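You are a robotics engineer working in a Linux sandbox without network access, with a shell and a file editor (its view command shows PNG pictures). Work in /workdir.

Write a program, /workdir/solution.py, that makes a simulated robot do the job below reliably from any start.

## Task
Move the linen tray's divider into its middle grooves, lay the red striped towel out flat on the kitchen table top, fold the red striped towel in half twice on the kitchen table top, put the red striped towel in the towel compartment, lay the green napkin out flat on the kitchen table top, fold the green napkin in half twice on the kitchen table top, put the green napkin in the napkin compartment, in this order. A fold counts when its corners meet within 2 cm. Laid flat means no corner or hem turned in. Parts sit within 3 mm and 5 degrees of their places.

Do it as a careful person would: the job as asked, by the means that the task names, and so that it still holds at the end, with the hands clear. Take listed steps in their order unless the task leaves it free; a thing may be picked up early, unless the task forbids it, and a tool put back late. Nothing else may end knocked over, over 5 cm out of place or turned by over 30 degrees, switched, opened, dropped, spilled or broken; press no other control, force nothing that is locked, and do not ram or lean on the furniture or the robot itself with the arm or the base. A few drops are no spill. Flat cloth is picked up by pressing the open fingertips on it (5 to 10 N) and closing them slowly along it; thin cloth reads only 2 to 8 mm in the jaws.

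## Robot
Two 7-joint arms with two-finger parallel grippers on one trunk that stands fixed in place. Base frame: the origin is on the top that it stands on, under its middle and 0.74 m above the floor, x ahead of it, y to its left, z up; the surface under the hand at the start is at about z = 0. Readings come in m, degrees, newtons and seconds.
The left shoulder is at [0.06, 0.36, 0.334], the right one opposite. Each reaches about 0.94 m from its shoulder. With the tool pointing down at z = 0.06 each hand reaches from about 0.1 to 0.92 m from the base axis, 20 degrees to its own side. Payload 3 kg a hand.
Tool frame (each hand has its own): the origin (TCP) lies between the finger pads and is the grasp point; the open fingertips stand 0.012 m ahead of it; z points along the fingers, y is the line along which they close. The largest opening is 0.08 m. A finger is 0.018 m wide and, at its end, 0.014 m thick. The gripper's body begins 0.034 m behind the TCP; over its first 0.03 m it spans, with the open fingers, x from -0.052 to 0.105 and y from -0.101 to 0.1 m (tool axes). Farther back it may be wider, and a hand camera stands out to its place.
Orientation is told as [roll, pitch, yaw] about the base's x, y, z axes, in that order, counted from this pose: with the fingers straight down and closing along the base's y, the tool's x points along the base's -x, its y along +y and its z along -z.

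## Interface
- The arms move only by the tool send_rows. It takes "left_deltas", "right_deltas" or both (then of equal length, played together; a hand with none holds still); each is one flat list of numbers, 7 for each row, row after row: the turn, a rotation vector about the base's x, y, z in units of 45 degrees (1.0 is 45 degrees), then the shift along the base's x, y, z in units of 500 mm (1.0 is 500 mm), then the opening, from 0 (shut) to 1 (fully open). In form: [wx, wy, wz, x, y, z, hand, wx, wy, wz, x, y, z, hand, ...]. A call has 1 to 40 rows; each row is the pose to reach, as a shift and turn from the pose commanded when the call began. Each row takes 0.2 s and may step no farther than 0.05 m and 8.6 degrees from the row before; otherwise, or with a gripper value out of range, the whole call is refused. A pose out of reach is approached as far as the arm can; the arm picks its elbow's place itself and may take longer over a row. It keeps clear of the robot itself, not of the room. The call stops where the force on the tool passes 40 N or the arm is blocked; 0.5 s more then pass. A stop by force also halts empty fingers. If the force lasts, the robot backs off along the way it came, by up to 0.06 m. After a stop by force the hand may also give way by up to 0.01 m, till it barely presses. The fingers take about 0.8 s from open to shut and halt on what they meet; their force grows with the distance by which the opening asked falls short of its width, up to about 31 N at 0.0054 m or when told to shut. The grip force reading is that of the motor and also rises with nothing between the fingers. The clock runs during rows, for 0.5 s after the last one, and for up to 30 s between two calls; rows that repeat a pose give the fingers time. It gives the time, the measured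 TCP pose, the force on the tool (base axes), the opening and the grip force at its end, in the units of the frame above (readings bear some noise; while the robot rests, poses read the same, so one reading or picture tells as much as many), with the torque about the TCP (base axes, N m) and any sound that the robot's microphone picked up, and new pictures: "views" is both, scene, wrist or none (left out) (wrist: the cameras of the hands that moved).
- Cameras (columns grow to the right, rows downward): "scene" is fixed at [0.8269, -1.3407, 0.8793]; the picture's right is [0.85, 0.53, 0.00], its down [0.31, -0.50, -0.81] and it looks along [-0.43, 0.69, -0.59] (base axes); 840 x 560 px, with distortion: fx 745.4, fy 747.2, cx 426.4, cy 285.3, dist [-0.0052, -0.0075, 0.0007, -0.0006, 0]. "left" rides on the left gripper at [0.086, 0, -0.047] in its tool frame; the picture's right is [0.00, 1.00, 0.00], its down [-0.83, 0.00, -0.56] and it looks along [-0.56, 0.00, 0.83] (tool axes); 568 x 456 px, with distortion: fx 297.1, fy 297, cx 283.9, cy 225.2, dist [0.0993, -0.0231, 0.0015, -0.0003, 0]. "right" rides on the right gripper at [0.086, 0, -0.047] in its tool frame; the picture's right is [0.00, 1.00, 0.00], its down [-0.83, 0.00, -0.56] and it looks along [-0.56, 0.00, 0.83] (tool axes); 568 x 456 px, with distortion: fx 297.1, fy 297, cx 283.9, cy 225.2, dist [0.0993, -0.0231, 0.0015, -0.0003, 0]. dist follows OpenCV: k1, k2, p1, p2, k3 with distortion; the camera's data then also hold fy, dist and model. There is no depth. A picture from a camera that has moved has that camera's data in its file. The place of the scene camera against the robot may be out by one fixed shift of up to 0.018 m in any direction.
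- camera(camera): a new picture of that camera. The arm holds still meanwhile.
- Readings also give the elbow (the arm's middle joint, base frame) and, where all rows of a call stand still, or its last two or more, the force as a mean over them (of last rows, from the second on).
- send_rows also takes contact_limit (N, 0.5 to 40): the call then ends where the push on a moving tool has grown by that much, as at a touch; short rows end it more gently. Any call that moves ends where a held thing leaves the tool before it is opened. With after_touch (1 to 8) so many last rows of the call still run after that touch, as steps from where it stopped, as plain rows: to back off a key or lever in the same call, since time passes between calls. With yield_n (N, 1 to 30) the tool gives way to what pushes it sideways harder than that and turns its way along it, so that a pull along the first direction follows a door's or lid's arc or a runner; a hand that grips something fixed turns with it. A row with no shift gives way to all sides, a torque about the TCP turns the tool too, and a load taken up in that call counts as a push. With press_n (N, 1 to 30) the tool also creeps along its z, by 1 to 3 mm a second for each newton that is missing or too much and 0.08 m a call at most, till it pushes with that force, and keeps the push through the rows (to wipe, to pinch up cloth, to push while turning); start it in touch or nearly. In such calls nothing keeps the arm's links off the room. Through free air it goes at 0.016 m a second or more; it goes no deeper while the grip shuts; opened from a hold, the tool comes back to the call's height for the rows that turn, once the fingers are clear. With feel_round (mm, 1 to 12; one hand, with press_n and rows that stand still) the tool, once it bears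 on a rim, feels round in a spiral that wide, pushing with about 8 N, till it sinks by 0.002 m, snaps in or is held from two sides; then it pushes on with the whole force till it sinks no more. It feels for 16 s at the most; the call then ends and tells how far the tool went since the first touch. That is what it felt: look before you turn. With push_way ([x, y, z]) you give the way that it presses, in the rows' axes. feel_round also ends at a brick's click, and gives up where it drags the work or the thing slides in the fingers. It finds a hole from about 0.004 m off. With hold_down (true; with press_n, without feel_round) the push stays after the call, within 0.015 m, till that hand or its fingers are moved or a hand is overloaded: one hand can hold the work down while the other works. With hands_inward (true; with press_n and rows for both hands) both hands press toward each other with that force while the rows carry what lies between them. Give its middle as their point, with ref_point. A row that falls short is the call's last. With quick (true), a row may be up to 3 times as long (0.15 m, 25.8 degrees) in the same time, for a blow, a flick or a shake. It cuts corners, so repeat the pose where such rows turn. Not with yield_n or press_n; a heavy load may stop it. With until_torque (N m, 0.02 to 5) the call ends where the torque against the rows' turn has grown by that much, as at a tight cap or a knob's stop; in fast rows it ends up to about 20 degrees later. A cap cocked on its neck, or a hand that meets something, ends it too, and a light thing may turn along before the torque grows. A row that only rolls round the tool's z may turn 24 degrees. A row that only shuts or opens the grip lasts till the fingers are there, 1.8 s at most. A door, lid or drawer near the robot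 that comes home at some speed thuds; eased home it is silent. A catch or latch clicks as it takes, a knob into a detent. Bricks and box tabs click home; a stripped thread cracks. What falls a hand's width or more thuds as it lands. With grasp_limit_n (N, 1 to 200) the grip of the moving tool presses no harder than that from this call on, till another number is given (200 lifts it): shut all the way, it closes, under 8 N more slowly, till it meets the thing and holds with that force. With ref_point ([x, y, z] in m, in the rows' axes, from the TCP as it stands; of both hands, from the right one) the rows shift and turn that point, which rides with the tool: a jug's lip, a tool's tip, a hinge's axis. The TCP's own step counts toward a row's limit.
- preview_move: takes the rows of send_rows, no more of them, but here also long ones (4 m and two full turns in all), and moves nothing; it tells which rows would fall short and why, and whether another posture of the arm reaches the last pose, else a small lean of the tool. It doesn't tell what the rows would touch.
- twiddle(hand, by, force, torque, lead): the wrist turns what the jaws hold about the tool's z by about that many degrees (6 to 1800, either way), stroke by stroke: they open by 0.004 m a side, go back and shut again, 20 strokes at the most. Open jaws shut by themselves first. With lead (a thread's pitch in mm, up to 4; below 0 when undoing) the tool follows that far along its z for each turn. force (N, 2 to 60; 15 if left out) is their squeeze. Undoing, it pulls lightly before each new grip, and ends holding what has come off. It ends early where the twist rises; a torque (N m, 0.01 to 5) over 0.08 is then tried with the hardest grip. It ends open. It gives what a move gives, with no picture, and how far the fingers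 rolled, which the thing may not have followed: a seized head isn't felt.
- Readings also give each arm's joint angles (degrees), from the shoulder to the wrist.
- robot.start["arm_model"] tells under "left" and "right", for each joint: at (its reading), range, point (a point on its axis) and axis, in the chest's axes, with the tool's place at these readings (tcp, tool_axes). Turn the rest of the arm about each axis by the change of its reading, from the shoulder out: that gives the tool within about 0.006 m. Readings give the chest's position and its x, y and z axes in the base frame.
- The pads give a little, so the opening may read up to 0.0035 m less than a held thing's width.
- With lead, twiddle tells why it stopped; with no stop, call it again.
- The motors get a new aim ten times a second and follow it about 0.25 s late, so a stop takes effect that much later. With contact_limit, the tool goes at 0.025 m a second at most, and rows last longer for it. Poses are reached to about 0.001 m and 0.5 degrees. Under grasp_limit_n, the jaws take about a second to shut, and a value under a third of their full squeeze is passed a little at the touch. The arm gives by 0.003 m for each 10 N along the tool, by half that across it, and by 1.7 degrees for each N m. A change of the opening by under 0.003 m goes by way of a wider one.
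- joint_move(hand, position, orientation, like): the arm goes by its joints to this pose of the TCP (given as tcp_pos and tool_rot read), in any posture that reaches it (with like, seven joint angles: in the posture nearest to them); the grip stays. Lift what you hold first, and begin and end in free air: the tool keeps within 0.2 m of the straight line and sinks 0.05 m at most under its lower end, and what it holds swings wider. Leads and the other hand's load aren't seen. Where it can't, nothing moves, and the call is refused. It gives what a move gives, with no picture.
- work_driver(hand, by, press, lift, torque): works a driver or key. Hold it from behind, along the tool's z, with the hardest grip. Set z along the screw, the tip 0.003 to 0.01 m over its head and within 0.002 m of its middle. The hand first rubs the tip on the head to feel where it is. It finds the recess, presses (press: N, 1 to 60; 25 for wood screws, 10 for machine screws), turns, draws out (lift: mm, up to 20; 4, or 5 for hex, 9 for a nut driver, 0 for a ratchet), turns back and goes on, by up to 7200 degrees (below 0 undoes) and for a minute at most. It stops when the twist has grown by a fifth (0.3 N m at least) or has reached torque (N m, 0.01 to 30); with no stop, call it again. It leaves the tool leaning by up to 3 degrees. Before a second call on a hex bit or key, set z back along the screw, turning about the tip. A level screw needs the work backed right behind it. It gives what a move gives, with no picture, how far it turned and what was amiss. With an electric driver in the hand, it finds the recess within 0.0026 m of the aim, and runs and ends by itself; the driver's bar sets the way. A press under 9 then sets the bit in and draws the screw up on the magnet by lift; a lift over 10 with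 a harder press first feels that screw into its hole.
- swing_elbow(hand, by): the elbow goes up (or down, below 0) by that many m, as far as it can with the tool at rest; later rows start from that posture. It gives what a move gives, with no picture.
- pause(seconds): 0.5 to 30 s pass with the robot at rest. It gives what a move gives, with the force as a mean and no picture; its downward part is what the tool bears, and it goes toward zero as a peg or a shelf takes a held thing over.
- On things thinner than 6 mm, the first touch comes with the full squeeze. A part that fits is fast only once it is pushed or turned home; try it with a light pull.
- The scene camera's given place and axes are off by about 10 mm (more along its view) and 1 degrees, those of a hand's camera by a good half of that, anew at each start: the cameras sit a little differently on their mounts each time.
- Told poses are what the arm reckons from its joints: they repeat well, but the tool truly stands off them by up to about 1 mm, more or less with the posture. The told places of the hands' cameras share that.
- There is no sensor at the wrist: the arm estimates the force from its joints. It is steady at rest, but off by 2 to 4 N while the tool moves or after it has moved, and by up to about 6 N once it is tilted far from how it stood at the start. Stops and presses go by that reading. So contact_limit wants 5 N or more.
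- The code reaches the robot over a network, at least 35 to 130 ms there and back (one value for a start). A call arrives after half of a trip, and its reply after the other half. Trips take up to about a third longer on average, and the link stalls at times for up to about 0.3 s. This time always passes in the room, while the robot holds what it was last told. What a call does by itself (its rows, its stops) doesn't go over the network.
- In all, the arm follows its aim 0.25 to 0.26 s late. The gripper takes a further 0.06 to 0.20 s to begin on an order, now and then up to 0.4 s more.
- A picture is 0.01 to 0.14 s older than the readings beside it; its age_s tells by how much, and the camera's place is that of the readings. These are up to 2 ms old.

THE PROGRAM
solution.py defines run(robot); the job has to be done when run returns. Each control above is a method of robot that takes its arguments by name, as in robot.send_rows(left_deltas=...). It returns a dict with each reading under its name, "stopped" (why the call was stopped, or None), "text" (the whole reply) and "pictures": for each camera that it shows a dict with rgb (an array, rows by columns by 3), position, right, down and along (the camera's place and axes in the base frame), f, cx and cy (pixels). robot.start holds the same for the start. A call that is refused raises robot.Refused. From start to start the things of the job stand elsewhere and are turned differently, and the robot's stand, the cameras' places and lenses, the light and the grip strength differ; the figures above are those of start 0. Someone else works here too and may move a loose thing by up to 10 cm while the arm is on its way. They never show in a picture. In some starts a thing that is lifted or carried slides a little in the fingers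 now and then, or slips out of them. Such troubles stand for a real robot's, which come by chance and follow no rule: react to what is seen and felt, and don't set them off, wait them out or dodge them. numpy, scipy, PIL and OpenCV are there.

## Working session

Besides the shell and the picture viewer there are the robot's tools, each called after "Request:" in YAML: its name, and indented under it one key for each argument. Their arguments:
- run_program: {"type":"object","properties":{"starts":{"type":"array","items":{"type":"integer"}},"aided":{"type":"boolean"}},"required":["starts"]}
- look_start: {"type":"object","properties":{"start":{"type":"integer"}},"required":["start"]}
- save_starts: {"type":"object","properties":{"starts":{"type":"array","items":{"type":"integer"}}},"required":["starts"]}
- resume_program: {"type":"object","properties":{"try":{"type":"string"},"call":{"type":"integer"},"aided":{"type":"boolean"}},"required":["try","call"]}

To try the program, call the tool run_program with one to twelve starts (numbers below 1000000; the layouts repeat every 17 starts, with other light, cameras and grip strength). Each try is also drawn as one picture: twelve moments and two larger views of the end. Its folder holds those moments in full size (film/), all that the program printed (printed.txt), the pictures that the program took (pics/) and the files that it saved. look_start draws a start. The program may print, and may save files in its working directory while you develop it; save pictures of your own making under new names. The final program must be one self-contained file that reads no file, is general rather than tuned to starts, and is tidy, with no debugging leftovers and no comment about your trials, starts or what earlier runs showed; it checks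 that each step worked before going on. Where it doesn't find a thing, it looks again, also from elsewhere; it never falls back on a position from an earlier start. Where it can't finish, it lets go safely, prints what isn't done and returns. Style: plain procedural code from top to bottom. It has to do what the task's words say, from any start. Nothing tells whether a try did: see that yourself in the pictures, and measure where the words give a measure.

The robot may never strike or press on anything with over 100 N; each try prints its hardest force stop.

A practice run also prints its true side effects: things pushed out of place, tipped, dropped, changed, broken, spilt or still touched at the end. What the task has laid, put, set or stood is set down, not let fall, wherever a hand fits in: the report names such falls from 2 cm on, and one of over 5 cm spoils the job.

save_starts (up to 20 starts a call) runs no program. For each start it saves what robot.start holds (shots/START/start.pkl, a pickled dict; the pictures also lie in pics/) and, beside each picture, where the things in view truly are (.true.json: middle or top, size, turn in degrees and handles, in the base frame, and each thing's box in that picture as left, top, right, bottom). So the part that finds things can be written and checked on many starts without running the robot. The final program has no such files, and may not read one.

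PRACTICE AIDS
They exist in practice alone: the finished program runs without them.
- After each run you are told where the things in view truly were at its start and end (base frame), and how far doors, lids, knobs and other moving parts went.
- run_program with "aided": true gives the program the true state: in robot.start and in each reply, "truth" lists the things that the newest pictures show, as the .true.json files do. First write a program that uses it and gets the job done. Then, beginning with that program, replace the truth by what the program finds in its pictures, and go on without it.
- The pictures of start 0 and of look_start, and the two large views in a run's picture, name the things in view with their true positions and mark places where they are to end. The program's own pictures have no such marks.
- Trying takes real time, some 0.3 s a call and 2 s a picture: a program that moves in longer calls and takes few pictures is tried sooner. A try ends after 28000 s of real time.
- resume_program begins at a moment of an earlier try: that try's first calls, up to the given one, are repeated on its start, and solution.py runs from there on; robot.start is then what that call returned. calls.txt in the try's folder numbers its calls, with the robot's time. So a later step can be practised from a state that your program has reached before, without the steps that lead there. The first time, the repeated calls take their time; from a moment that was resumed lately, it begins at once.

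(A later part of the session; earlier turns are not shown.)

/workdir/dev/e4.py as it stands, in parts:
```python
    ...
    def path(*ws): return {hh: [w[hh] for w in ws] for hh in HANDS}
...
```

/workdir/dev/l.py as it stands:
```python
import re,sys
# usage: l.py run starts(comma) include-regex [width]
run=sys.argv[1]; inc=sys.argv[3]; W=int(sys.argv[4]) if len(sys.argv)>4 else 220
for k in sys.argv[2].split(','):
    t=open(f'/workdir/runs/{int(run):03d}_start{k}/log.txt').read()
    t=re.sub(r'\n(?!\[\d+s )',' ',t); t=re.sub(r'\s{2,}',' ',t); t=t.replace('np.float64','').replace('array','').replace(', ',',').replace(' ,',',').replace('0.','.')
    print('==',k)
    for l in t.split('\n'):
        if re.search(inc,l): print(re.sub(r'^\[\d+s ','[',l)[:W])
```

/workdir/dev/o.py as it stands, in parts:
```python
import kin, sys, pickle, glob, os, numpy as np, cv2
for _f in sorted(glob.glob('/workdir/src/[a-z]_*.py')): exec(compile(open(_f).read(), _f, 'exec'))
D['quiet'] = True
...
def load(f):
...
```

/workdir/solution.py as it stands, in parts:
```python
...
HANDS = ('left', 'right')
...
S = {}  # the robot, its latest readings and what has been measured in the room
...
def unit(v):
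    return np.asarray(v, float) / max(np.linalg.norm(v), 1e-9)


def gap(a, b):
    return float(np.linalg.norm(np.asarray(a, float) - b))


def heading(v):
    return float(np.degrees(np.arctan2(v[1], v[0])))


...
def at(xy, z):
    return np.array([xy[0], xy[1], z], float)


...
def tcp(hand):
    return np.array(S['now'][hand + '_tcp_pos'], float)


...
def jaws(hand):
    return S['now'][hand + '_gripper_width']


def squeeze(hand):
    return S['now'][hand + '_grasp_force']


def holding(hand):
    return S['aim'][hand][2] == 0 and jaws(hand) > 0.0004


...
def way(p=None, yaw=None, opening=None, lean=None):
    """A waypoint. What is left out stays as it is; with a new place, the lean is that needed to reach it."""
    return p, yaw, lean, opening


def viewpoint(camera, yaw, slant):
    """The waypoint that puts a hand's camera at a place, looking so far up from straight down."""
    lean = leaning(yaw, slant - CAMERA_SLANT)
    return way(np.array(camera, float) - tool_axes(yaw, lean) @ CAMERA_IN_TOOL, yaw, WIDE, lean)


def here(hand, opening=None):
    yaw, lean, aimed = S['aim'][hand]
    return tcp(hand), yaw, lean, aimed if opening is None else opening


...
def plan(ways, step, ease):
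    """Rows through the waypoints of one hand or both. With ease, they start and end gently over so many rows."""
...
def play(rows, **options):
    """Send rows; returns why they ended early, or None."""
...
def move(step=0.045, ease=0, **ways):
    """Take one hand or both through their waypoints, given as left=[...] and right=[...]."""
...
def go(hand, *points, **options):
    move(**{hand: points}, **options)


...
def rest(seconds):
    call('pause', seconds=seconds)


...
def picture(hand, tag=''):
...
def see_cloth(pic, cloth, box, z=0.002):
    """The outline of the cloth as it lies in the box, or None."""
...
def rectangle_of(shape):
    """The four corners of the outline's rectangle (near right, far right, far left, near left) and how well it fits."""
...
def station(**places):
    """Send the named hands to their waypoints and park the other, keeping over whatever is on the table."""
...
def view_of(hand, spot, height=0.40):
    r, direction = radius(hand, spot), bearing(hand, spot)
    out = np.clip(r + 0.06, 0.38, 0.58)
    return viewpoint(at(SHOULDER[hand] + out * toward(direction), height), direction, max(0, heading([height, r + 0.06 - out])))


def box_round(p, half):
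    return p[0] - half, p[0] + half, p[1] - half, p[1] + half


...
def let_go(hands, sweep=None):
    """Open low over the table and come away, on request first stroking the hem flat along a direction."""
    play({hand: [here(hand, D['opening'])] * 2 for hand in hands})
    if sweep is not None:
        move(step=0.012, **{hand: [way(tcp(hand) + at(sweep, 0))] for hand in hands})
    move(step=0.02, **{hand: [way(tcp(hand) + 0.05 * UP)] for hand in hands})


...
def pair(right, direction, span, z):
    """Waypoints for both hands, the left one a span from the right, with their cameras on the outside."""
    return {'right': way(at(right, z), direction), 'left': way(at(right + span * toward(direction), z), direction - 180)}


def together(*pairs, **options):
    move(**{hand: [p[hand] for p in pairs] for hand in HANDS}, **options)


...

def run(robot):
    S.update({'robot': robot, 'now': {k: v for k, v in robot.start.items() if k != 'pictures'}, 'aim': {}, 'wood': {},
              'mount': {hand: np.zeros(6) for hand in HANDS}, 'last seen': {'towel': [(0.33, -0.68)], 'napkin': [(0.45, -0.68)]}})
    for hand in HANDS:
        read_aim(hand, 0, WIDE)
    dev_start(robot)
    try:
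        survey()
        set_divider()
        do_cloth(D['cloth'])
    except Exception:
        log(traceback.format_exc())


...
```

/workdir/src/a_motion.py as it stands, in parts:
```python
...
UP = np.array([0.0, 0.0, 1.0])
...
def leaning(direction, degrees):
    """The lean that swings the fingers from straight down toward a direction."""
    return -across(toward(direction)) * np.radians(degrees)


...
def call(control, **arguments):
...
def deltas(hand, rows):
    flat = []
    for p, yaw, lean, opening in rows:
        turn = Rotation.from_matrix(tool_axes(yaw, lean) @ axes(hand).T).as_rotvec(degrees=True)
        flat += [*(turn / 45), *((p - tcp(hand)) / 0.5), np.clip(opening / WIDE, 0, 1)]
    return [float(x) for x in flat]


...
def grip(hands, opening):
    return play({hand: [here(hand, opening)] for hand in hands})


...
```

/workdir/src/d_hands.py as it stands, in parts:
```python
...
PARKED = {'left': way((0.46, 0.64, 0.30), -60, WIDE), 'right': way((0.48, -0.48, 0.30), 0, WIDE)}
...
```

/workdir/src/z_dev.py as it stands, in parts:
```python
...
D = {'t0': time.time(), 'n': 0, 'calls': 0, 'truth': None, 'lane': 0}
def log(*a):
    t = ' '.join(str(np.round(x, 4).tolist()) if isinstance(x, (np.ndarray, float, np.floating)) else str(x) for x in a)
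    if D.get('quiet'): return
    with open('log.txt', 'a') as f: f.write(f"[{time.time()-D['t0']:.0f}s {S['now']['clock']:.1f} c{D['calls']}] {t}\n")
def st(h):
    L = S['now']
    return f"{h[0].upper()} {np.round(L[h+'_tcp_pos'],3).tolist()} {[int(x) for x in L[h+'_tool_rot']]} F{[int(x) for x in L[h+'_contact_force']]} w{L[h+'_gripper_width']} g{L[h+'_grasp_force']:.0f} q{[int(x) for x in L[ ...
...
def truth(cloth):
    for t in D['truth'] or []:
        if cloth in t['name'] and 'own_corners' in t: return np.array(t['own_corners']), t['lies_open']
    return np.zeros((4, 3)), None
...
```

View /workdir/tmp/m.jpg

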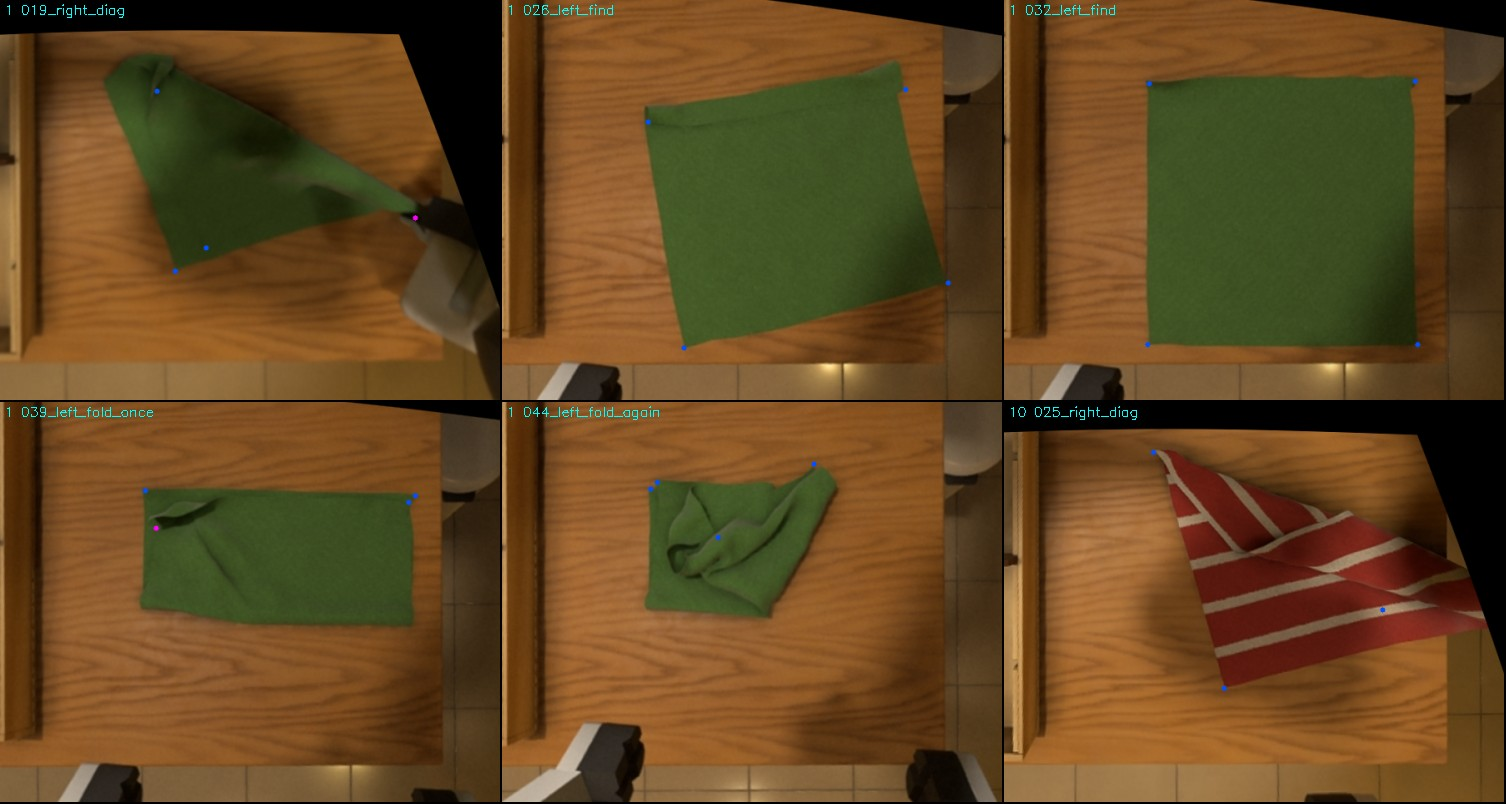

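```bash
cd /workdir && python3 - <<'EOF'
import sys; sys.path.insert(0,'/workdir/dev')
from o import *
for n in ('032','039','044'):
    d=load(glob.glob(f'/workdir/runs/006_start1/s{n}*')[0])
    print(d['calls'],[t for t in d['truth'] if 'napkin' in t['name'] and 'own_corners' in t])
print([t['name'] for t in d['truth']])
print({k:v for k,v in d['S'].items()})
EOF
sed -n '110,122p;134,146p' runs/006_start1/calls.txt | cut -c1-150; cat runs/006_start1/printed.txt | head -20; cat dev/kin.py | head -60
```

```text
117 [{'name': 'green napkin', 'centre': [0.423, 0.333, 0.001], 'corners': [[0.583, 0.496, 0.003], [0.267, 0.493, 0.011], [0.27, 0.174, 0.015], [0.583, 0.172, 0.001]], 'top_z': 0.017, 'own_corners': [[0.583, 0.172, 0.001], [0.27, 0.174, 0.015], [0.267, 0.493, 0.011], [0.583, 0.496, 0.003]], 'lies_open': 0.98}]
139 [{'name': 'green napkin', 'centre': [0.353, 0.335, 0.004], 'corners': [[0.439, 0.495, 0.002], [0.282, 0.498, 0.007], [0.276, 0.174, 0.012], [0.417, 0.171, 0.003]], 'top_z': 0.033, 'own_corners': [[0.321, 0.187, 0.031], [0.276, 0.174, 0.012], [0.282, 0.498, 0.007], [0.29, 0.49, 0.004]], 'lies_open': 0.51}]
158 [{'name': 'green napkin', 'centre': [0.337, 0.275, 0.008], 'corners': [[0.429, 0.319, 0.01], [0.251, 0.382, 0.016], [0.274, 0.178, 0.009], [0.417, 0.175, 0.001]], 'top_z': 0.037, 'own_corners': [[0.266, 0.186, 0.014], [0.274, 0.178, 0.009], [0.244, 0.374, 0.001], [0.332, 0.259, 0.01]], 'lies_open': 0.3}]
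['tray divider', 'red striped towel', 'towel compartment', 'green napkin', 'napkin compartment']
{'aim': {'left': (np.float64(-4.828870177623514), array([0.04995339, 0.59130567]), np.float64(0.08)), 'right': (np.float64(0.0), array([0., 0.]), np.float64(0.08))}, 'wood': {'left': (28.535880278495142, 0.7320267558097839), 'right': (30.00291667761142, 0.7358112931251526)}, 'mount': {'left': array([ 0.00178451,  0.01362896,  0.00411034, -0.00348494,  0.00096765,
       -0.01056978]), 'right': array([ 0.00223886, -0.00682603,  0.00676151, -0.00607532,  0.00240793,
        0.00075992])}, 'last seen': {'towel': [(0.33, -0.68)], 'napkin': [array([0.35451336, 0.33511957])]}, 'table': {'front': np.float64(0.606), 'left': np.float64(0.534), 'right': np.float64(-0.901)}, 'tray': {'middle': array([ 0.35463946, -0.0978916 ]), 'along': array([1., 0.])}, 'half': {'towel': 1, 'napkin': -1}, 'missed': []}
110 196.3 s camera
111 196.4 s camera
112 197.5 s send_rows
113 198.7 s send_rows
114 199.9 s send_rows
115 204.5 s send_rows
116 205.7 s swing_elbow
117 205.9 s camera
118 210.5 s send_rows
119 210.7 s camera
120 210.8 s camera
121 212.2 s send_rows
122 213.3 s send_rows
134 232.2 s send_rows
135 233.4 s send_rows
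136 234.7 s send_rows
137 238.7 s send_rows
138 240.2 s swing_elbow
139 240.3 s camera
140 242.8 s send_rows
141 242.9 s camera
142 244.2 s send_rows
143 245.3 s send_rows
144 247.1 s send_rows
145 249.1 s send_rows
146 251.9 s send_rows
import numpy as np, pickle
from scipy.spatial.transform import Rotation as Rot
from scipy.optimize import least_squares
M = pickle.load(open('/workdir/shots/0/start.pkl','rb'))['arm_model']
R0 = np.diag([-1.0, 1.0, -1.0])
def rot(roll=0, pitch=0, yaw=0): return Rot.from_euler('xyz', [roll, pitch, yaw], degrees=True).as_matrix() @ R0
def lean(R, d, a):
    ax = np.array([np.sin(np.radians(d)), -np.cos(np.radians(d)), 0])
    return Rot.from_rotvec(ax * np.radians(a)).as_matrix() @ R
def rodr(a, t):
    K = np.array([[0,-a[2],a[1]],[a[2],0,-a[0]],[-a[1],a[0],0]])
    return np.eye(3)+np.sin(t)*K+(1-np.cos(t))*K@K
def fk(h, q):
    m = M[h]; R = np.eye(3); t = np.array([0,0,0.334]); P=[]; A=[]
    for i in range(7):
        a = np.array(m['axis'][i]); a=a/np.linalg.norm(a); p = np.array(m['point'][i])
        P.append(R@p+t); A.append(R@a)
        Ri = rodr(a, np.radians(q[i]-m['at'][i]))
        t = t + R@(p - Ri@p); R = R@Ri
    return R@np.array(m['tcp'])+t, R@np.array(m['tool_axes']).T, np.array(P), np.array(A)
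def ik(h, p, R, q0=None, w3=0.02):
    lo, hi = np.array(M[h]['range']).T
    if q0 is None:
        az = np.degrees(np.arctan2(p[1]-(0.36 if h=='left' else -0.36), p[0]-0.06)); s = -1 if h=='left' else 1
        yaw = Rot.from_matrix(R@R0).as_euler('xyz',degrees=True)[2]
        q7 = (s*(az-yaw)+225)%360-225
        q0 = np.array([s*az, 10, 0, 120, 0, 50, q7])
    q0 = np.clip(q0, lo+1, hi-1)
    def f(q):
        pp, RR, _, _ = fk(h, q)
        return np.r_[(pp-p)*1000, np.degrees(Rot.from_matrix(RR@R.T).as_rotvec())*3, w3*(q-q0)]
    r = least_squares(f, q0, bounds=(lo, hi))
    return r.x, np.linalg.norm(r.fun[:6])
def caps(h, q):
    p, R, P, A = fk(h, q); x,y,z = R.T
    sh, j3, el, wr = P[0], P[2], P[3], P[4]
    f = A[4]*np.sign(A[4]@(wr-el)); back = wr - f*0.384
    return [('base', sh-[0,0,0.33], sh, 0.07), ('sh', sh-A[1]*0.06, sh+A[1]*0.06, 0.065), ('upper', sh, j3, 0.06), ('el', el-A[3]*0.06, el+A[3]*0.06, 0.06),
            ('fore', back+f*0.04, wr, 0.058), ('wr', wr-A[5]*0.05, wr+A[5]*0.05, 0.052), ('l7', p-z*0.265, p-z*0.11, 0.046),
            ('hand', p-z*0.065-y*0.072, p-z*0.065+y*0.072, 0.033), ('cam', p-z*0.06-x*0.035, p-z*0.055+x*0.09, 0.02), ('fing', p, p-z*0.04, 0.015)]
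def segd(a,b,c,d):
    s = np.linspace(0,1,15)[:,None]
    return np.linalg.norm((a+s*(b-a))[:,None]-(c+s*(d-c))[None],axis=2).min()
def gap(ql, qr):
    return min((round(segd(a[1],a[2],b[1],b[2])-a[3]-b[3],3), a[0], b[0]) for a in caps('left',ql) for b in caps('right',qr))
def back(h,q): return min(min(c[1][0],c[2][0])-c[3] for c in caps(h,q))
def test(L, Rr):
    out=''
    if L: ql,el = ik('left', np.array(L[0]), L[1]); out+=f'L err {el:.0f} q {np.round(ql)} back {back("left",ql):.2f} '
    if Rr: qr,er = ik('right', np.array(Rr[0]), Rr[1]); out+=f'R err {er:.0f} q {np.round(qr)} back {back("right",qr):.2f} '
    if L and Rr: out+=str(gap(ql,qr))
    print(out)
if __name__=='__main__':
    print(back('right',[-41.1, -51.0, -21.3, 168.1, -21.0, 55.4, 31.4]), back('right',[-40.7, -54.5, -18.9, 170.0, -19.9, 57.5, 33.2]), back('right',M['right']['at']))
    print(gap([94.2, -84.8, -58.2, 135.6, -64.4, 121.6, 22.1],[10.2, 16.1, 54.1, 98.3, -40.4, 14.4, 30.0]))
    print(fk('right',[10.2, 16.1, 54.1, 98.3, -40.4, 14.4, 30.0])[0])
    for r in [0.24,0.26,0.28,0.3,0.34,0.38]:
        for z in [0.014,0.1,0.2,0.3,0.4,0.55]:
            print(r,z,end=' '); test(([0.06+r*0.9,0.36+r*0.436,z],rot(0,0,-90)),None)
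```

```bash
cd /workdir && python3 dev/o.py raw 3 500 runs/006_start1/s03[3578]* runs/006_start1/s04[12]*
```

```text
(no output)
```

View /workdir/tmp/m.jpg

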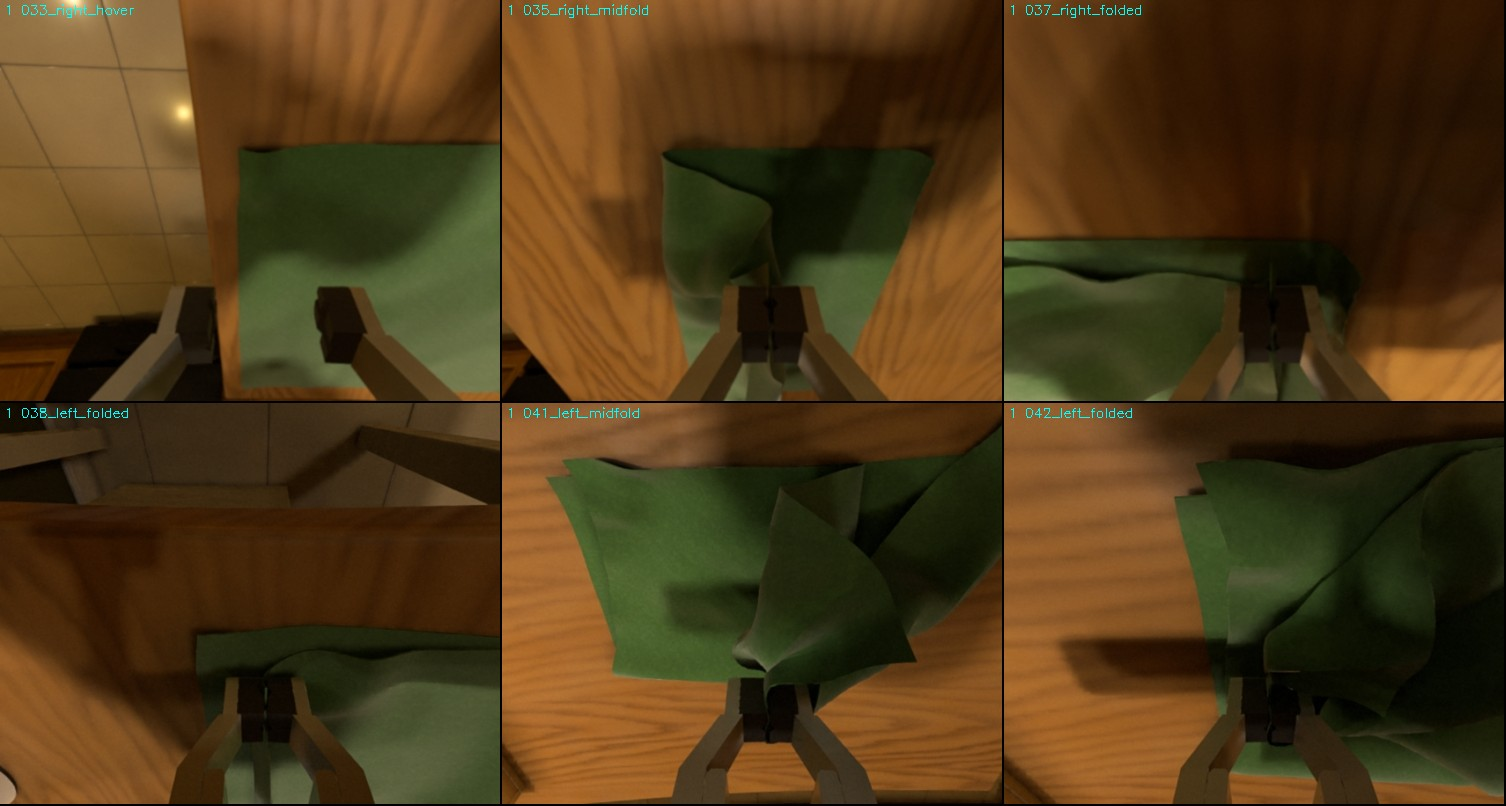

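```bash
cd /workdir && python3 - <<'EOF'
import re
s=open('src/z_dev.py').read()
s=s.replace("""    t = ' '.join(str(np.round(x, 4).tolist()) if isinstance(x, (np.ndarray, float, np.floating)) else str(x) for x in a)
""","""    def plain(x):
        if isinstance(x, (np.ndarray, float, np.floating)): return np.round(x, 4).tolist()
        if isinstance(x, (list, tuple)): return [plain(y) for y in x]
        if isinstance(x, dict): return {k: plain(y) for k, y in x.items()}
        return x
    t = ' '.join(str(plain(x)) for x in a)
""")
open('src/z_dev.py','w').write(s)
EOF
cat > dev/xb.py <<'EOF'
# usage: xb.py expfile state.pkl 'python expr run at start'  -> solution.py
import sys, glob, pickle, base64
src=''.join(open(f).read() for f in sorted(glob.glob('/workdir/src/[a-z]_*.py')))
import numpy as np
def plain(x):
    if isinstance(x,np.ndarray): return 'np.array(%r)'%x.tolist()
    if isinstance(x,dict): return '{'+','.join('%r:%s'%(k,plain(v)) for k,v in x.items())+'}'
    if isinstance(x,tuple): return '('+''.join(plain(v)+',' for v in x)+')'
    if isinstance(x,list): return '['+','.join(plain(v) for v in x)+']'
    if isinstance(x,(np.floating,np.integer,np.bool_)): return repr(x.item())
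    return repr(x)
d=pickle.load(open(glob.glob(sys.argv[2])[0],'rb'))
src+='\n'+(open(sys.argv[1]).read() if sys.argv[1]!='-' else '')+f'''
def run(robot):
    S.update({plain(d['S'])})
    S.update(robot=robot, now={{k: v for k, v in robot.start.items() if k != 'pictures'}})
    D['truth'] = robot.start.get('truth')
    try:
        {sys.argv[3]}
    except Exception:
        log(traceback.format_exc())
'''
open('/workdir/solution.py','w').write(src)
print('resume at call',d['calls'])
EOF
cat > dev/x1.py <<'EOF'
def tr(c='napkin'):
    t = truth(c); return (np.round(t[0], 3), t[1])
def flat_pinch(spots, opening, force=8, n=6):
    move(**{h: [way(at(p, z), yaw, opening, (0, 0)) for z in (max(0.1, tcp(h)[2] - 0.12), 0.1, 0.036)] for h, (p, yaw) in spots.items()})
    for h, (p, yaw) in spots.items():
        play(plan({h: [way(at(p, 0.024), lean=(0, 0))]}, 0.012, 0))
    play({h: [here(h, opening)] * 4 for h in spots}, press_n=force) if len(spots) == 1 else [play({h: [here(h, opening)] * 4}, press_n=force) for h in spots]
    for h in spots:
        log('down', st(h))
        play({h: [here(h, s * opening) for s in [1] + list(np.linspace(1, 0, n + 1)[1:]) + [0]]}, press_n=force)
        log('pressed', st(h))
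        play({h: [here(h, 0)]})
        if holding(h) and squeeze(h) < 15:
            play({h: [here(h, jaws(h) + 0.003), here(h, 0), here(h, 0)]})
        log('PINCH', opening, force, st(h))
def top(tag):
    station(left=view_of('left', (0.42, 0.32), 0.44))
    sh = see_cloth(picture('left', tag), 'napkin', box_round((0.42, 0.32), 0.33))
    r = rectangle_of(sh); log('RECT', tag, np.round(r['quad'], 3), r['missing'], r['stray'], tr())
    return r['quad']
def crease1(q, opening=0.05):
    a, b = (q[0] + q[1]) / 2, (q[2] + q[3]) / 2
    u = unit(b - a)
    flat_pinch({'right': (a + 0.02 * u, heading(u)), 'left': (b - 0.02 * u, heading(u) - 180)}, opening)
    for h in HANDS: picture(h, 'pinched')
    span = gap(tcp('left')[:2], tcp('right')[:2]); r = tcp('right')[:2]
    together(pair(r, 90, span, 0.05), pair(r, 90, span, 0.21), step=0.025, ease=2)
    picture('right', 'hung'); log('hung', st('left'), st('right'), tr())
    together(pair(np.array([0.58, r[1]]), 90, span, 0.21), step=0.025, ease=3)
    rest(0.5)
    together(*[pair(np.array([x, r[1]]), 90, span, z) for x, z in ((0.54, 0.16), (0.42, 0.05), (0.385, 0.02))], step=0.022)
    picture('right', 'laid'); log('laid', tr())
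    D['opening'] = opening
    let_go(HANDS)
    return top('fold1')
def crease2(q, opening=0.06, force=8):
    a, b = (q[0] + q[1]) / 2, (q[2] + q[3]) / 2
    m = (a + b) / 2
    flat_pinch({'left': (m, heading(b - a) - 90)}, opening, force)
    picture('left', 'pinched2')
    go('left', way(at(m, 0.08)), step=0.02)
    go('right', viewpoint((m[0] - 0.27, m[1] - 0.2, 0.22), 35, 62))
    picture('right', 'side'); log('lift', st('left'), tr())
    go('left', way(at(m, 0.21)), step=0.02)
    picture('right', 'side'); log('lift', st('left'), tr())
    go('left', way(at(m + [0, 0.04], 0.16)), way(at(m + [0, 0.16], 0.05)), way(at(m + [0, 0.19], 0.022)), step=0.022)
    picture('right', 'side'); log('laid2', st('left'), tr())
    let_go(['left'])
    return top('fold2')
Q = np.array([[.2624, .1727], [.5835, .1718], [.5838, .4907], [.2632, .4905]])
EOF
python3 -c "
import pickle;M=pickle.load(open('shots/0/start.pkl','rb'))['arm_model'];print(M['left']['range'],M['right']['range'])"
python3 dev/xb.py dev/x1.py 'runs/006_start1/s032*' 'crease2(crease1(Q))'
```

```text
[[-164.0, 164.0], [-99.0, 99.0], [-164.0, 164.0], [6.0, 174.0], [-164.0, 164.0], [-33.0, 179.0], [-209.0, 119.0]] [[-164.0, 164.0], [-99.0, 99.0], [-164.0, 164.0], [6.0, 174.0], [-164.0, 164.0], [-33.0, 179.0], [-209.0, 119.0]]
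resume at call 117
```

Request:
resume_program:
  try: "006_start1"
  call: 117
  aided: true

```text
start 1: the program ran to its end; ended at 284 s after 41 calls; force stops 0; side effects: none; picture: runs/007_start1/film.png
truly, at the start (base frame, m): tray divider middle [0.243, -0.097, 0.045], turned 90.0 degrees; red striped towel middle [0.225, -0.643, 0.02], its own corners [[0.232, -0.697, 0.001], [0.302, -0.623, 0.001], [0.263, -0.549, 0.004], [0.102, -0.661, 0.001]], 26% lying open; towel compartment top [0.457, -0.097, 0.006], turned 90.0 degrees; green napkin middle [0.451, -0.733, 0.02], its own corners [[0.429, -0.718, 0.001], [0.467, -0.613, 0.001], [0.404, -0.693, 0.011], [0.468, -0.877, 0.001]], 18% lying open; napkin compartment top [0.249, -0.097, 0.006], turned 90.0 degrees; linen tray middle [0.353, -0.097, 0.028], turned 90.0 degrees
truly, at the end (base frame, m): tray divider middle [0.353, -0.096, 0.045], turned 90.0 degrees; red striped towel middle [0.225, -0.643, 0.02], its own corners [[0.232, -0.697, 0.001], [0.302, -0.623, 0.001], [0.263, -0.549, 0.004], [0.102, -0.661, 0.001]], 26% lying open; kitchen table top top [0.198, -0.182, 0.0], turned 90.0 degrees; towel compartment top [0.457, -0.097, 0.006], turned 90.0 degrees; green napkin middle [0.438, 0.433, 0.012], its own corners [[0.506, 0.368, 0.001], [0.412, 0.306, 0.001], [0.462, 0.424, 0.001], [0.477, 0.415, 0.001]], 26% lying open
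```

```bash
cd /workdir; ls -d runs/007*; python3 dev/l.py 7 1 '.' 260; python3 dev/o.py raw 4 380 runs/007_start1/s*.pkl
```

```text
runs/007_start1
== 1
[216.6 c5] down R [.423,.192,.018] [0,0,89] F[1,-1,2] w.0499 g0 q[-91,-54,144,96,42,43,-58]
[224.2 c6] pressed R [.424,.193,.015] [0,0,89] F[0,-1,8] w.0021 g25 q[-91,-55,145,96,43,42,-58]
[225.0 c7] PINCH .05 8 R [.424,.193,.015] [0,0,89] F[0,-2,8] w.0021 g25 q[-92,-55,145,95,43,43,-58]
[225.0 c7] down L [.423,.471,.014] [0,0,-90] F[0,0,1] w.0501 g0 q[-5,21,-5,155,27,4,-127]
[228.6 c8] pressed L [.423,.471,.014] [0,0,-89] F[0,0,6] w.0021 g26 q[-6,21,-4,155,27,4,-127]
[229.5 c9] PINCH .05 8 L [.423,.471,.014] [0,0,-89] F[0,0,3] w.0021 g26 q[-5,21,-5,155,27,3,-127]
[232.4 c13] hung L [.423,.47,.208] [0,0,-90] F[1,0,0] w.0021 g26 q[5,-18,-23,157,-11,40,-99] R [.423,.192,.207] [0,0,89] F[0,0,0] w.0021 g25 q[-83,-37,132,98,31,58,-52] [[[.409,.173,.05],[.403,.173,.053],[.41,.497,.056],[.425,.497,.048]],.09]
[239.8 c17] laid [[[.529,.171,.001],[.526,.171,.001],[.527,.497,.001],[.531,.497,.001]],.49]
[249.8 c22] elbow R [.48,-.481,.3] [0,0,0] F[0,1,0] w.0784 g0 q[-44,-19,27,141,10,55,-24]
[249.8 c23] RECT fold1 [[.371,.172],[.531,.172],[.533,.494],[.374,.492]] [.0007,.004,.0042,.0022] .0037 [[[.529,.171,.001],[.526,.171,.001],[.527,.497,.001],[.531,.497,.001]],.5]
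[255.2 c26] down L [.452,.332,.014] [0,0,0] F[-1,0,3] w.0605 g0 q[8,21,-2,153,9,5,-3]
[263.4 c27] pressed L [.452,.333,.014] [0,0,0] F[0,0,3] w.0021 g17 q[8,21,-2,153,9,4,-3]
[264.3 c28] PINCH .06 8 L [.452,.333,.014] [0,0,0] F[0,0,5] w.0021 g16 q[8,21,-2,153,10,4,-3]
[269.8 c32] lift L [.452,.332,.078] [0,0,0] F[0,0,-1] w.0021 g16 q[13,8,-8,156,4,15,0] [[[.542,.221,.001],[.522,.178,.001],[.505,.492,.001],[.517,.446,.002]],.43]
[271.9 c34] lift L [.452,.332,.21] [0,0,0] F[0,0,-1] w.0021 g16 q[12,-15,-9,155,-3,39,6] [[[.511,.338,.045],[.446,.258,.001],[.443,.406,.001],[.486,.361,.04]],.13]
[275.4 c36] laid2 L [.453,.522,.022] [0,0,0] F[0,0,0] w.0021 g16 q[-9,22,-8,148,19,10,-36] [[[.507,.372,.001],[.412,.307,.001],[.462,.425,.001],[.477,.415,.001]],.25]
[283.8 c41] RECT fold2 [[.36,.339],[.474,.304],[.547,.52],[.404,.541]] [.0198,.0396,.0189,.0211] .028 [[[.506,.368,.001],[.412,.306,.001],[.462,.424,.001],[.477,.415,.001]],.26] 
```

View /workdir/tmp/m.jpg

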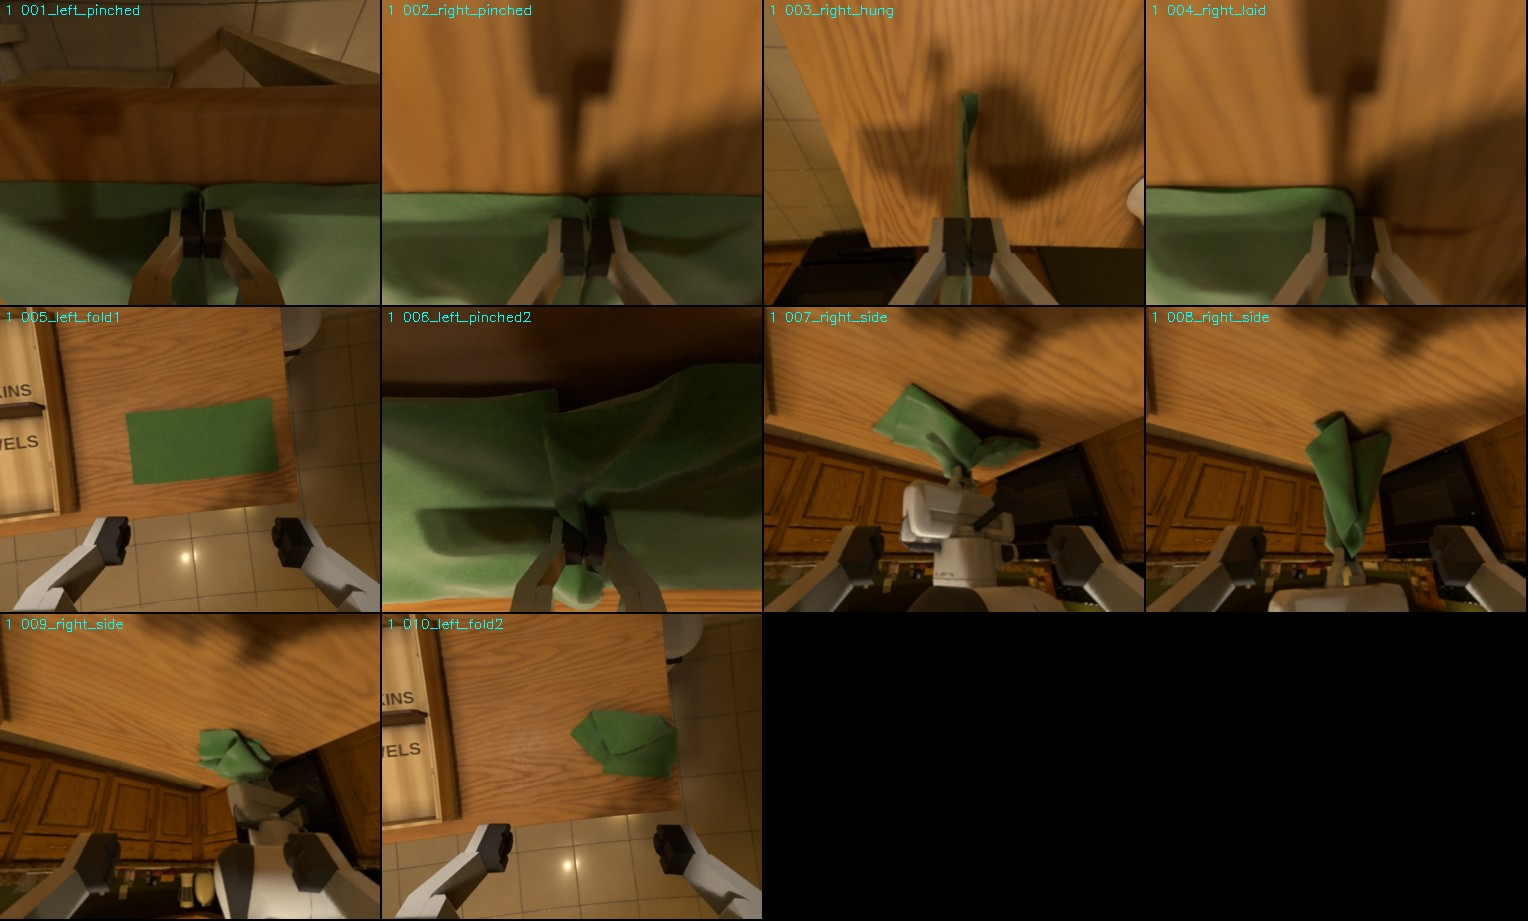

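```bash
cd /workdir && cat >> dev/x1.py <<'EOF'
def fold1(q, shift=0.0, opening=0.05, endx=0.385):
    a, b = (q[0] + q[1]) / 2 + [shift, 0], (q[2] + q[3]) / 2 + [shift, 0]
    u = unit(b - a)
    spots = {'right': (a + 0.02 * u, heading(u)), 'left': (b - 0.02 * u, heading(u) - 180)}
    move(**{h: [way(at(p, z), yaw, opening, (0, 0)) for z in (max(0.1, tcp(h)[2] - 0.12), 0.1, 0.036)] for h, (p, yaw) in spots.items()})
    move(step=0.01, **{h: [way(at(p, 0.018), lean=(0, 0))] for h, (p, yaw) in spots.items()})
    r = call('send_rows', **{h + '_deltas': deltas(h, [here(h, s * opening) for s in (1, 1, 1, 1, .8, .6, .4, .2, 0, 0)]) for h in HANDS}, press_n=8)
    for h in HANDS: S['aim'][h] = S['aim'][h][:2] + (0,)
    log('both', r['stopped'], st('left'), st('right'))
    grip(HANDS, 0)
    span = gap(tcp('left')[:2], tcp('right')[:2]); r = tcp('right')[:2]
    together(pair(r, 90, span, 0.05), pair(np.array([0.5, r[1]]), 90, span, 0.19), pair(np.array([endx + 0.195, r[1]]), 90, span, 0.2), step=0.025, ease=2)
    together(*[pair(np.array([endx + x, r[1]]), 90, span, z) for x, z in ((0.155, 0.16), (0.035, 0.05), (0, 0.02))], step=0.022)
    D['opening'] = opening
    let_go(HANDS)
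    go('right', way(at(tcp('right'), 0.16)), way((0.35, -0.1, 0.3)))
    go('left', way(at(tcp('left'), 0.16)), view_of('left', (0.42, 0.32), 0.44))
    sh = see_cloth(picture('left', 'fold1'), 'napkin', box_round((0.42, 0.32), 0.33))
    r = rectangle_of(sh); log('RECT', np.round(r['quad'], 3), r['missing'], r['stray'], tr())
    return r['quad']
def trial(tag, h, p, yaw, opening, force, lean0=(0, 0), lean1=None, slide=(0, 0), n=5, restore=True):
    lean0 = np.array(lean0, float); lean1 = lean0 if lean1 is None else np.array(lean1, float)
    go(h, way(at(tcp(h), max(0.06, tcp(h)[2]))), way(at(p, 0.06), yaw, opening, lean0))
    go(h, way(at(p, 0.020), lean=lean0), step=0.015)
    P = tcp(h)
    rows = [(P, yaw, lean0, opening)] * 4 + [(P + s * at(slide, 0), yaw, lean0 + s * (lean1 - lean0), opening * (1 - s)) for s in list(np.linspace(0, 1, n + 1)[1:]) + [1]]
    play({h: rows}, press_n=force); log('  pressed', st(h))
    play({h: [here(h, 0)]})
    if holding(h) and squeeze(h) < 15: play({h: [here(h, jaws(h) + 0.003), here(h, 0), here(h, 0)]})
    P = tcp(h)
    go(h, way(P + 0.03 * UP, lean=lean1), step=0.015)
    picture(h, tag); log('TRIAL', tag, st(h), tr())
    if restore:
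        go(h, way(at(P, 0.0145), lean=lean1), step=0.015)
        play({h: [(at(P, 0.0135) - s * at(slide, 0), yaw, lean0, opening * s) for s in (0.25, 0.5, 0.75, 1, 1)]})
def layers():
    q = fold1(Q, 0.005)
    xo, xc, y0, y1 = (q[1][0] + q[2][0]) / 2, (q[0][0] + q[3][0]) / 2, q[0][1], q[3][1]
    trial('straddle', 'left', (xo - 0.001, 0.33), 0, 0.05, 8)
    trial('plow_open', 'left', (xo - 0.016, 0.43), -90, 0.04, 8, leaning(180, 4), leaning(180, 10), (-0.018, 0))
    trial('f25', 'left', (xo - 0.035, 0.24), 0, 0.04, 25)
    trial('f15_fast', 'left', (xo - 0.05, 0.40), 0, 0.04, 15, n=1)
    go('left', way(at(tcp('left'), 0.16)), PARKED['left'])
    go('right', way((0.38, 0.1, 0.16), 90))
    trial('plow_closed', 'right', (xc + 0.014, 0.24), 90, 0.04, 8, leaning(0, 4), leaning(0, 10), (0.018, 0))
    trial('along_closed', 'right', (xc + 0.008, 0.35), 0, 0.05, 8)
    trial('plow_end', 'right', (0.45, y0 + 0.014), 0, 0.04, 8, leaning(90, 4), leaning(90, 10), (0, 0.018))
    top('end')
EOF
python3 dev/xb.py dev/x1.py 'runs/006_start1/s032*' 'layers()'
```

```text
resume at call 117
```

Request:
resume_program:
  try: "006_start1"
  call: 117
  aided: true

```text
start 1: the program ran to its end; ended at 359 s after 76 calls; force stops 0; side effects: none; picture: runs/008_start1/film.png
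truly, at the start (base frame, m): tray divider middle [0.243, -0.097, 0.045], turned 90.0 degrees; red striped towel middle [0.225, -0.643, 0.02], its own corners [[0.232, -0.697, 0.001], [0.302, -0.623, 0.001], [0.263, -0.549, 0.004], [0.102, -0.661, 0.001]], 26% lying open; towel compartment top [0.457, -0.097, 0.006], turned 90.0 degrees; green napkin middle [0.451, -0.733, 0.02], its own corners [[0.429, -0.718, 0.001], [0.467, -0.613, 0.001], [0.404, -0.693, 0.011], [0.468, -0.877, 0.001]], 18% lying open; napkin compartment top [0.249, -0.097, 0.006], turned 90.0 degrees; linen tray middle [0.353, -0.097, 0.028], turned 90.0 degrees
truly, at the end (base frame, m): tray divider middle [0.353, -0.096, 0.045], turned 90.0 degrees; red striped towel middle [0.225, -0.643, 0.02], its own corners [[0.232, -0.697, 0.001], [0.302, -0.623, 0.001], [0.263, -0.549, 0.004], [0.102, -0.661, 0.001]], 26% lying open; kitchen table top top [0.198, -0.182, 0.0], turned 90.0 degrees; towel compartment top [0.457, -0.097, 0.006], turned 90.0 degrees; green napkin middle [0.475, 0.312, 0.002], its own corners [[0.54, 0.152, 0.001], [0.538, 0.149, 0.001], [0.553, 0.467, 0.001], [0.559, 0.465, 0.001]], 49% lying open
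```

```bash
cd /workdir; python3 dev/l.py 8 1 'both|RECT|TRIAL|pressed|!!|Trace' 230; python3 dev/o.py raw 3 500 runs/008_start1/s*.pkl
```

```text
== 1
[228.9 c3] both None L [.43,.47,.014] [0,0,-90] F[-4,-1,18] w.0023 g13 q[-5,21,-5,154,25,4,-126] R [.428,.193,.013] [0,0,89] F[0,0,6] w.0023 g5 q[20,58,41,94,-50,46,-5]
[246.3 c11] RECT [[.373,.173],[.533,.171],[.533,.493],[.374,.491]] [.001,.0052,.0047,.0023] .0041 [[[.53,.171,.001],[.527,.172,.001],[.526,.497,.001],[.531,.497,.001]],.51]
[254.0 c14] pressed L [.534,.33,.014] [0,0,0] F[0,2,6] w.0016 g41 q[11,27,-5,139,10,13,-4]
[255.8 c17] TRIAL straddle L [.532,.33,.041] [0,0,0] F[0,0,0] w.0016 g41 q[12,23,-7,140,9,16,-3] [[[.548,.192,.001],[.534,.179,.001],[.534,.488,.001],[.552,.469,.001]],.48]
[266.4 c22] pressed L [.501,.431,.014] [-9,0,-90] F[4,2,5] w.0007 g1 q[-15,26,5,138,-9,25,-91]
[27.4 c26] TRIAL plow_open L [.498,.431,.041] [-10,0,-90] F[0,0,0] w.0 g32 q[-16,21,6,139,-8,29,-92] [[[.543,.186,.001],[.533,.177,.001],[.505,.495,.001],[.515,.485,.001]],.49]
[286.0 c31] pressed L [.502,.239,.014] [0,0,0] F[-1,1,25] w.008 g6 q[20,26,-3,142,8,10,9]
[29.2 c35] TRIAL f25 L [.498,.24,.033] [0,0,0] F[0,0,0] w.0018 g41 q[21,22,-4,143,7,14,9] [[[.548,.195,.001],[.543,.175,.001],[.551,.482,.001],[.563,.472,.001]],.48]
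[303.1 c40] pressed L [.485,.4,.014] [0,0,0] F[0,0,14] w.003 g7 q[0,24,-3,148,11,7,-14]
[307.0 c44] TRIAL f15_fast L [.483,.4,.037] [0,0,0] F[-1,0,-1] w.0018 g41 q[2,19,-5,149,10,12,-13] [[[.559,.188,.001],[.545,.175,.001],[.561,.45,.001],[.563,.447,.002]],.45]
[322.8 c51] pressed R [.404,.24,.014] [-9,0,90] F[-6,-4,8] w.0021 g14 q[30,58,36,90,-58,46,5]
[326.7 c55] TRIAL plow_closed R [.406,.24,.043] [-10,0,90] F[0,-1,-1] w.0018 g41 q[29,55,37,91,-56,47,4] [[[.549,.179,.001],[.537,.167,.001],[.559,.474,.001],[.565,.473,.001]],.46]
[337.8 c60] pressed R [.383,.35,.012] [0,0,0] F[0,-1,7] w.0 g32 q[51,74,27,51,-30,59,76]
[339.7 c63] TRIAL along_closed R [.382,.349,.039] [0,0,0] F[1,0,0] w.0 g31 q[51,70,27,53,-29,61,76] [[[.549,.179,.001],[.538,.167,.001],[.559,.474,.001],[.565,.473,.001]],.49]
[348.9 c68] pressed R [.451,.204,.014] [9,0,0] F[0,-6,7] w.0016 g41 q[28,53,27,96,-32,29,72]
[35.8 c71] TRIAL plow_end R [.45,.205,.043] [10,0,0] F[0,0,1] w.0016 g41 q[26,50,29,98,-30,31,70] [[[.526,.175,.034],[.507,.177,.006],[.559,.474,.001],[.565,.473,.001]],.46]
[358.9 c76] RECT end [[.389,.153],[.549,.153],[.558,.465],[.399,.475]] [.0111,.0095,.0044,.0046] .0089 [[[.54,.152,.001],[.538,.149,.001],[.553,.467,.001],[.559,.465,.001]],.49] 
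```

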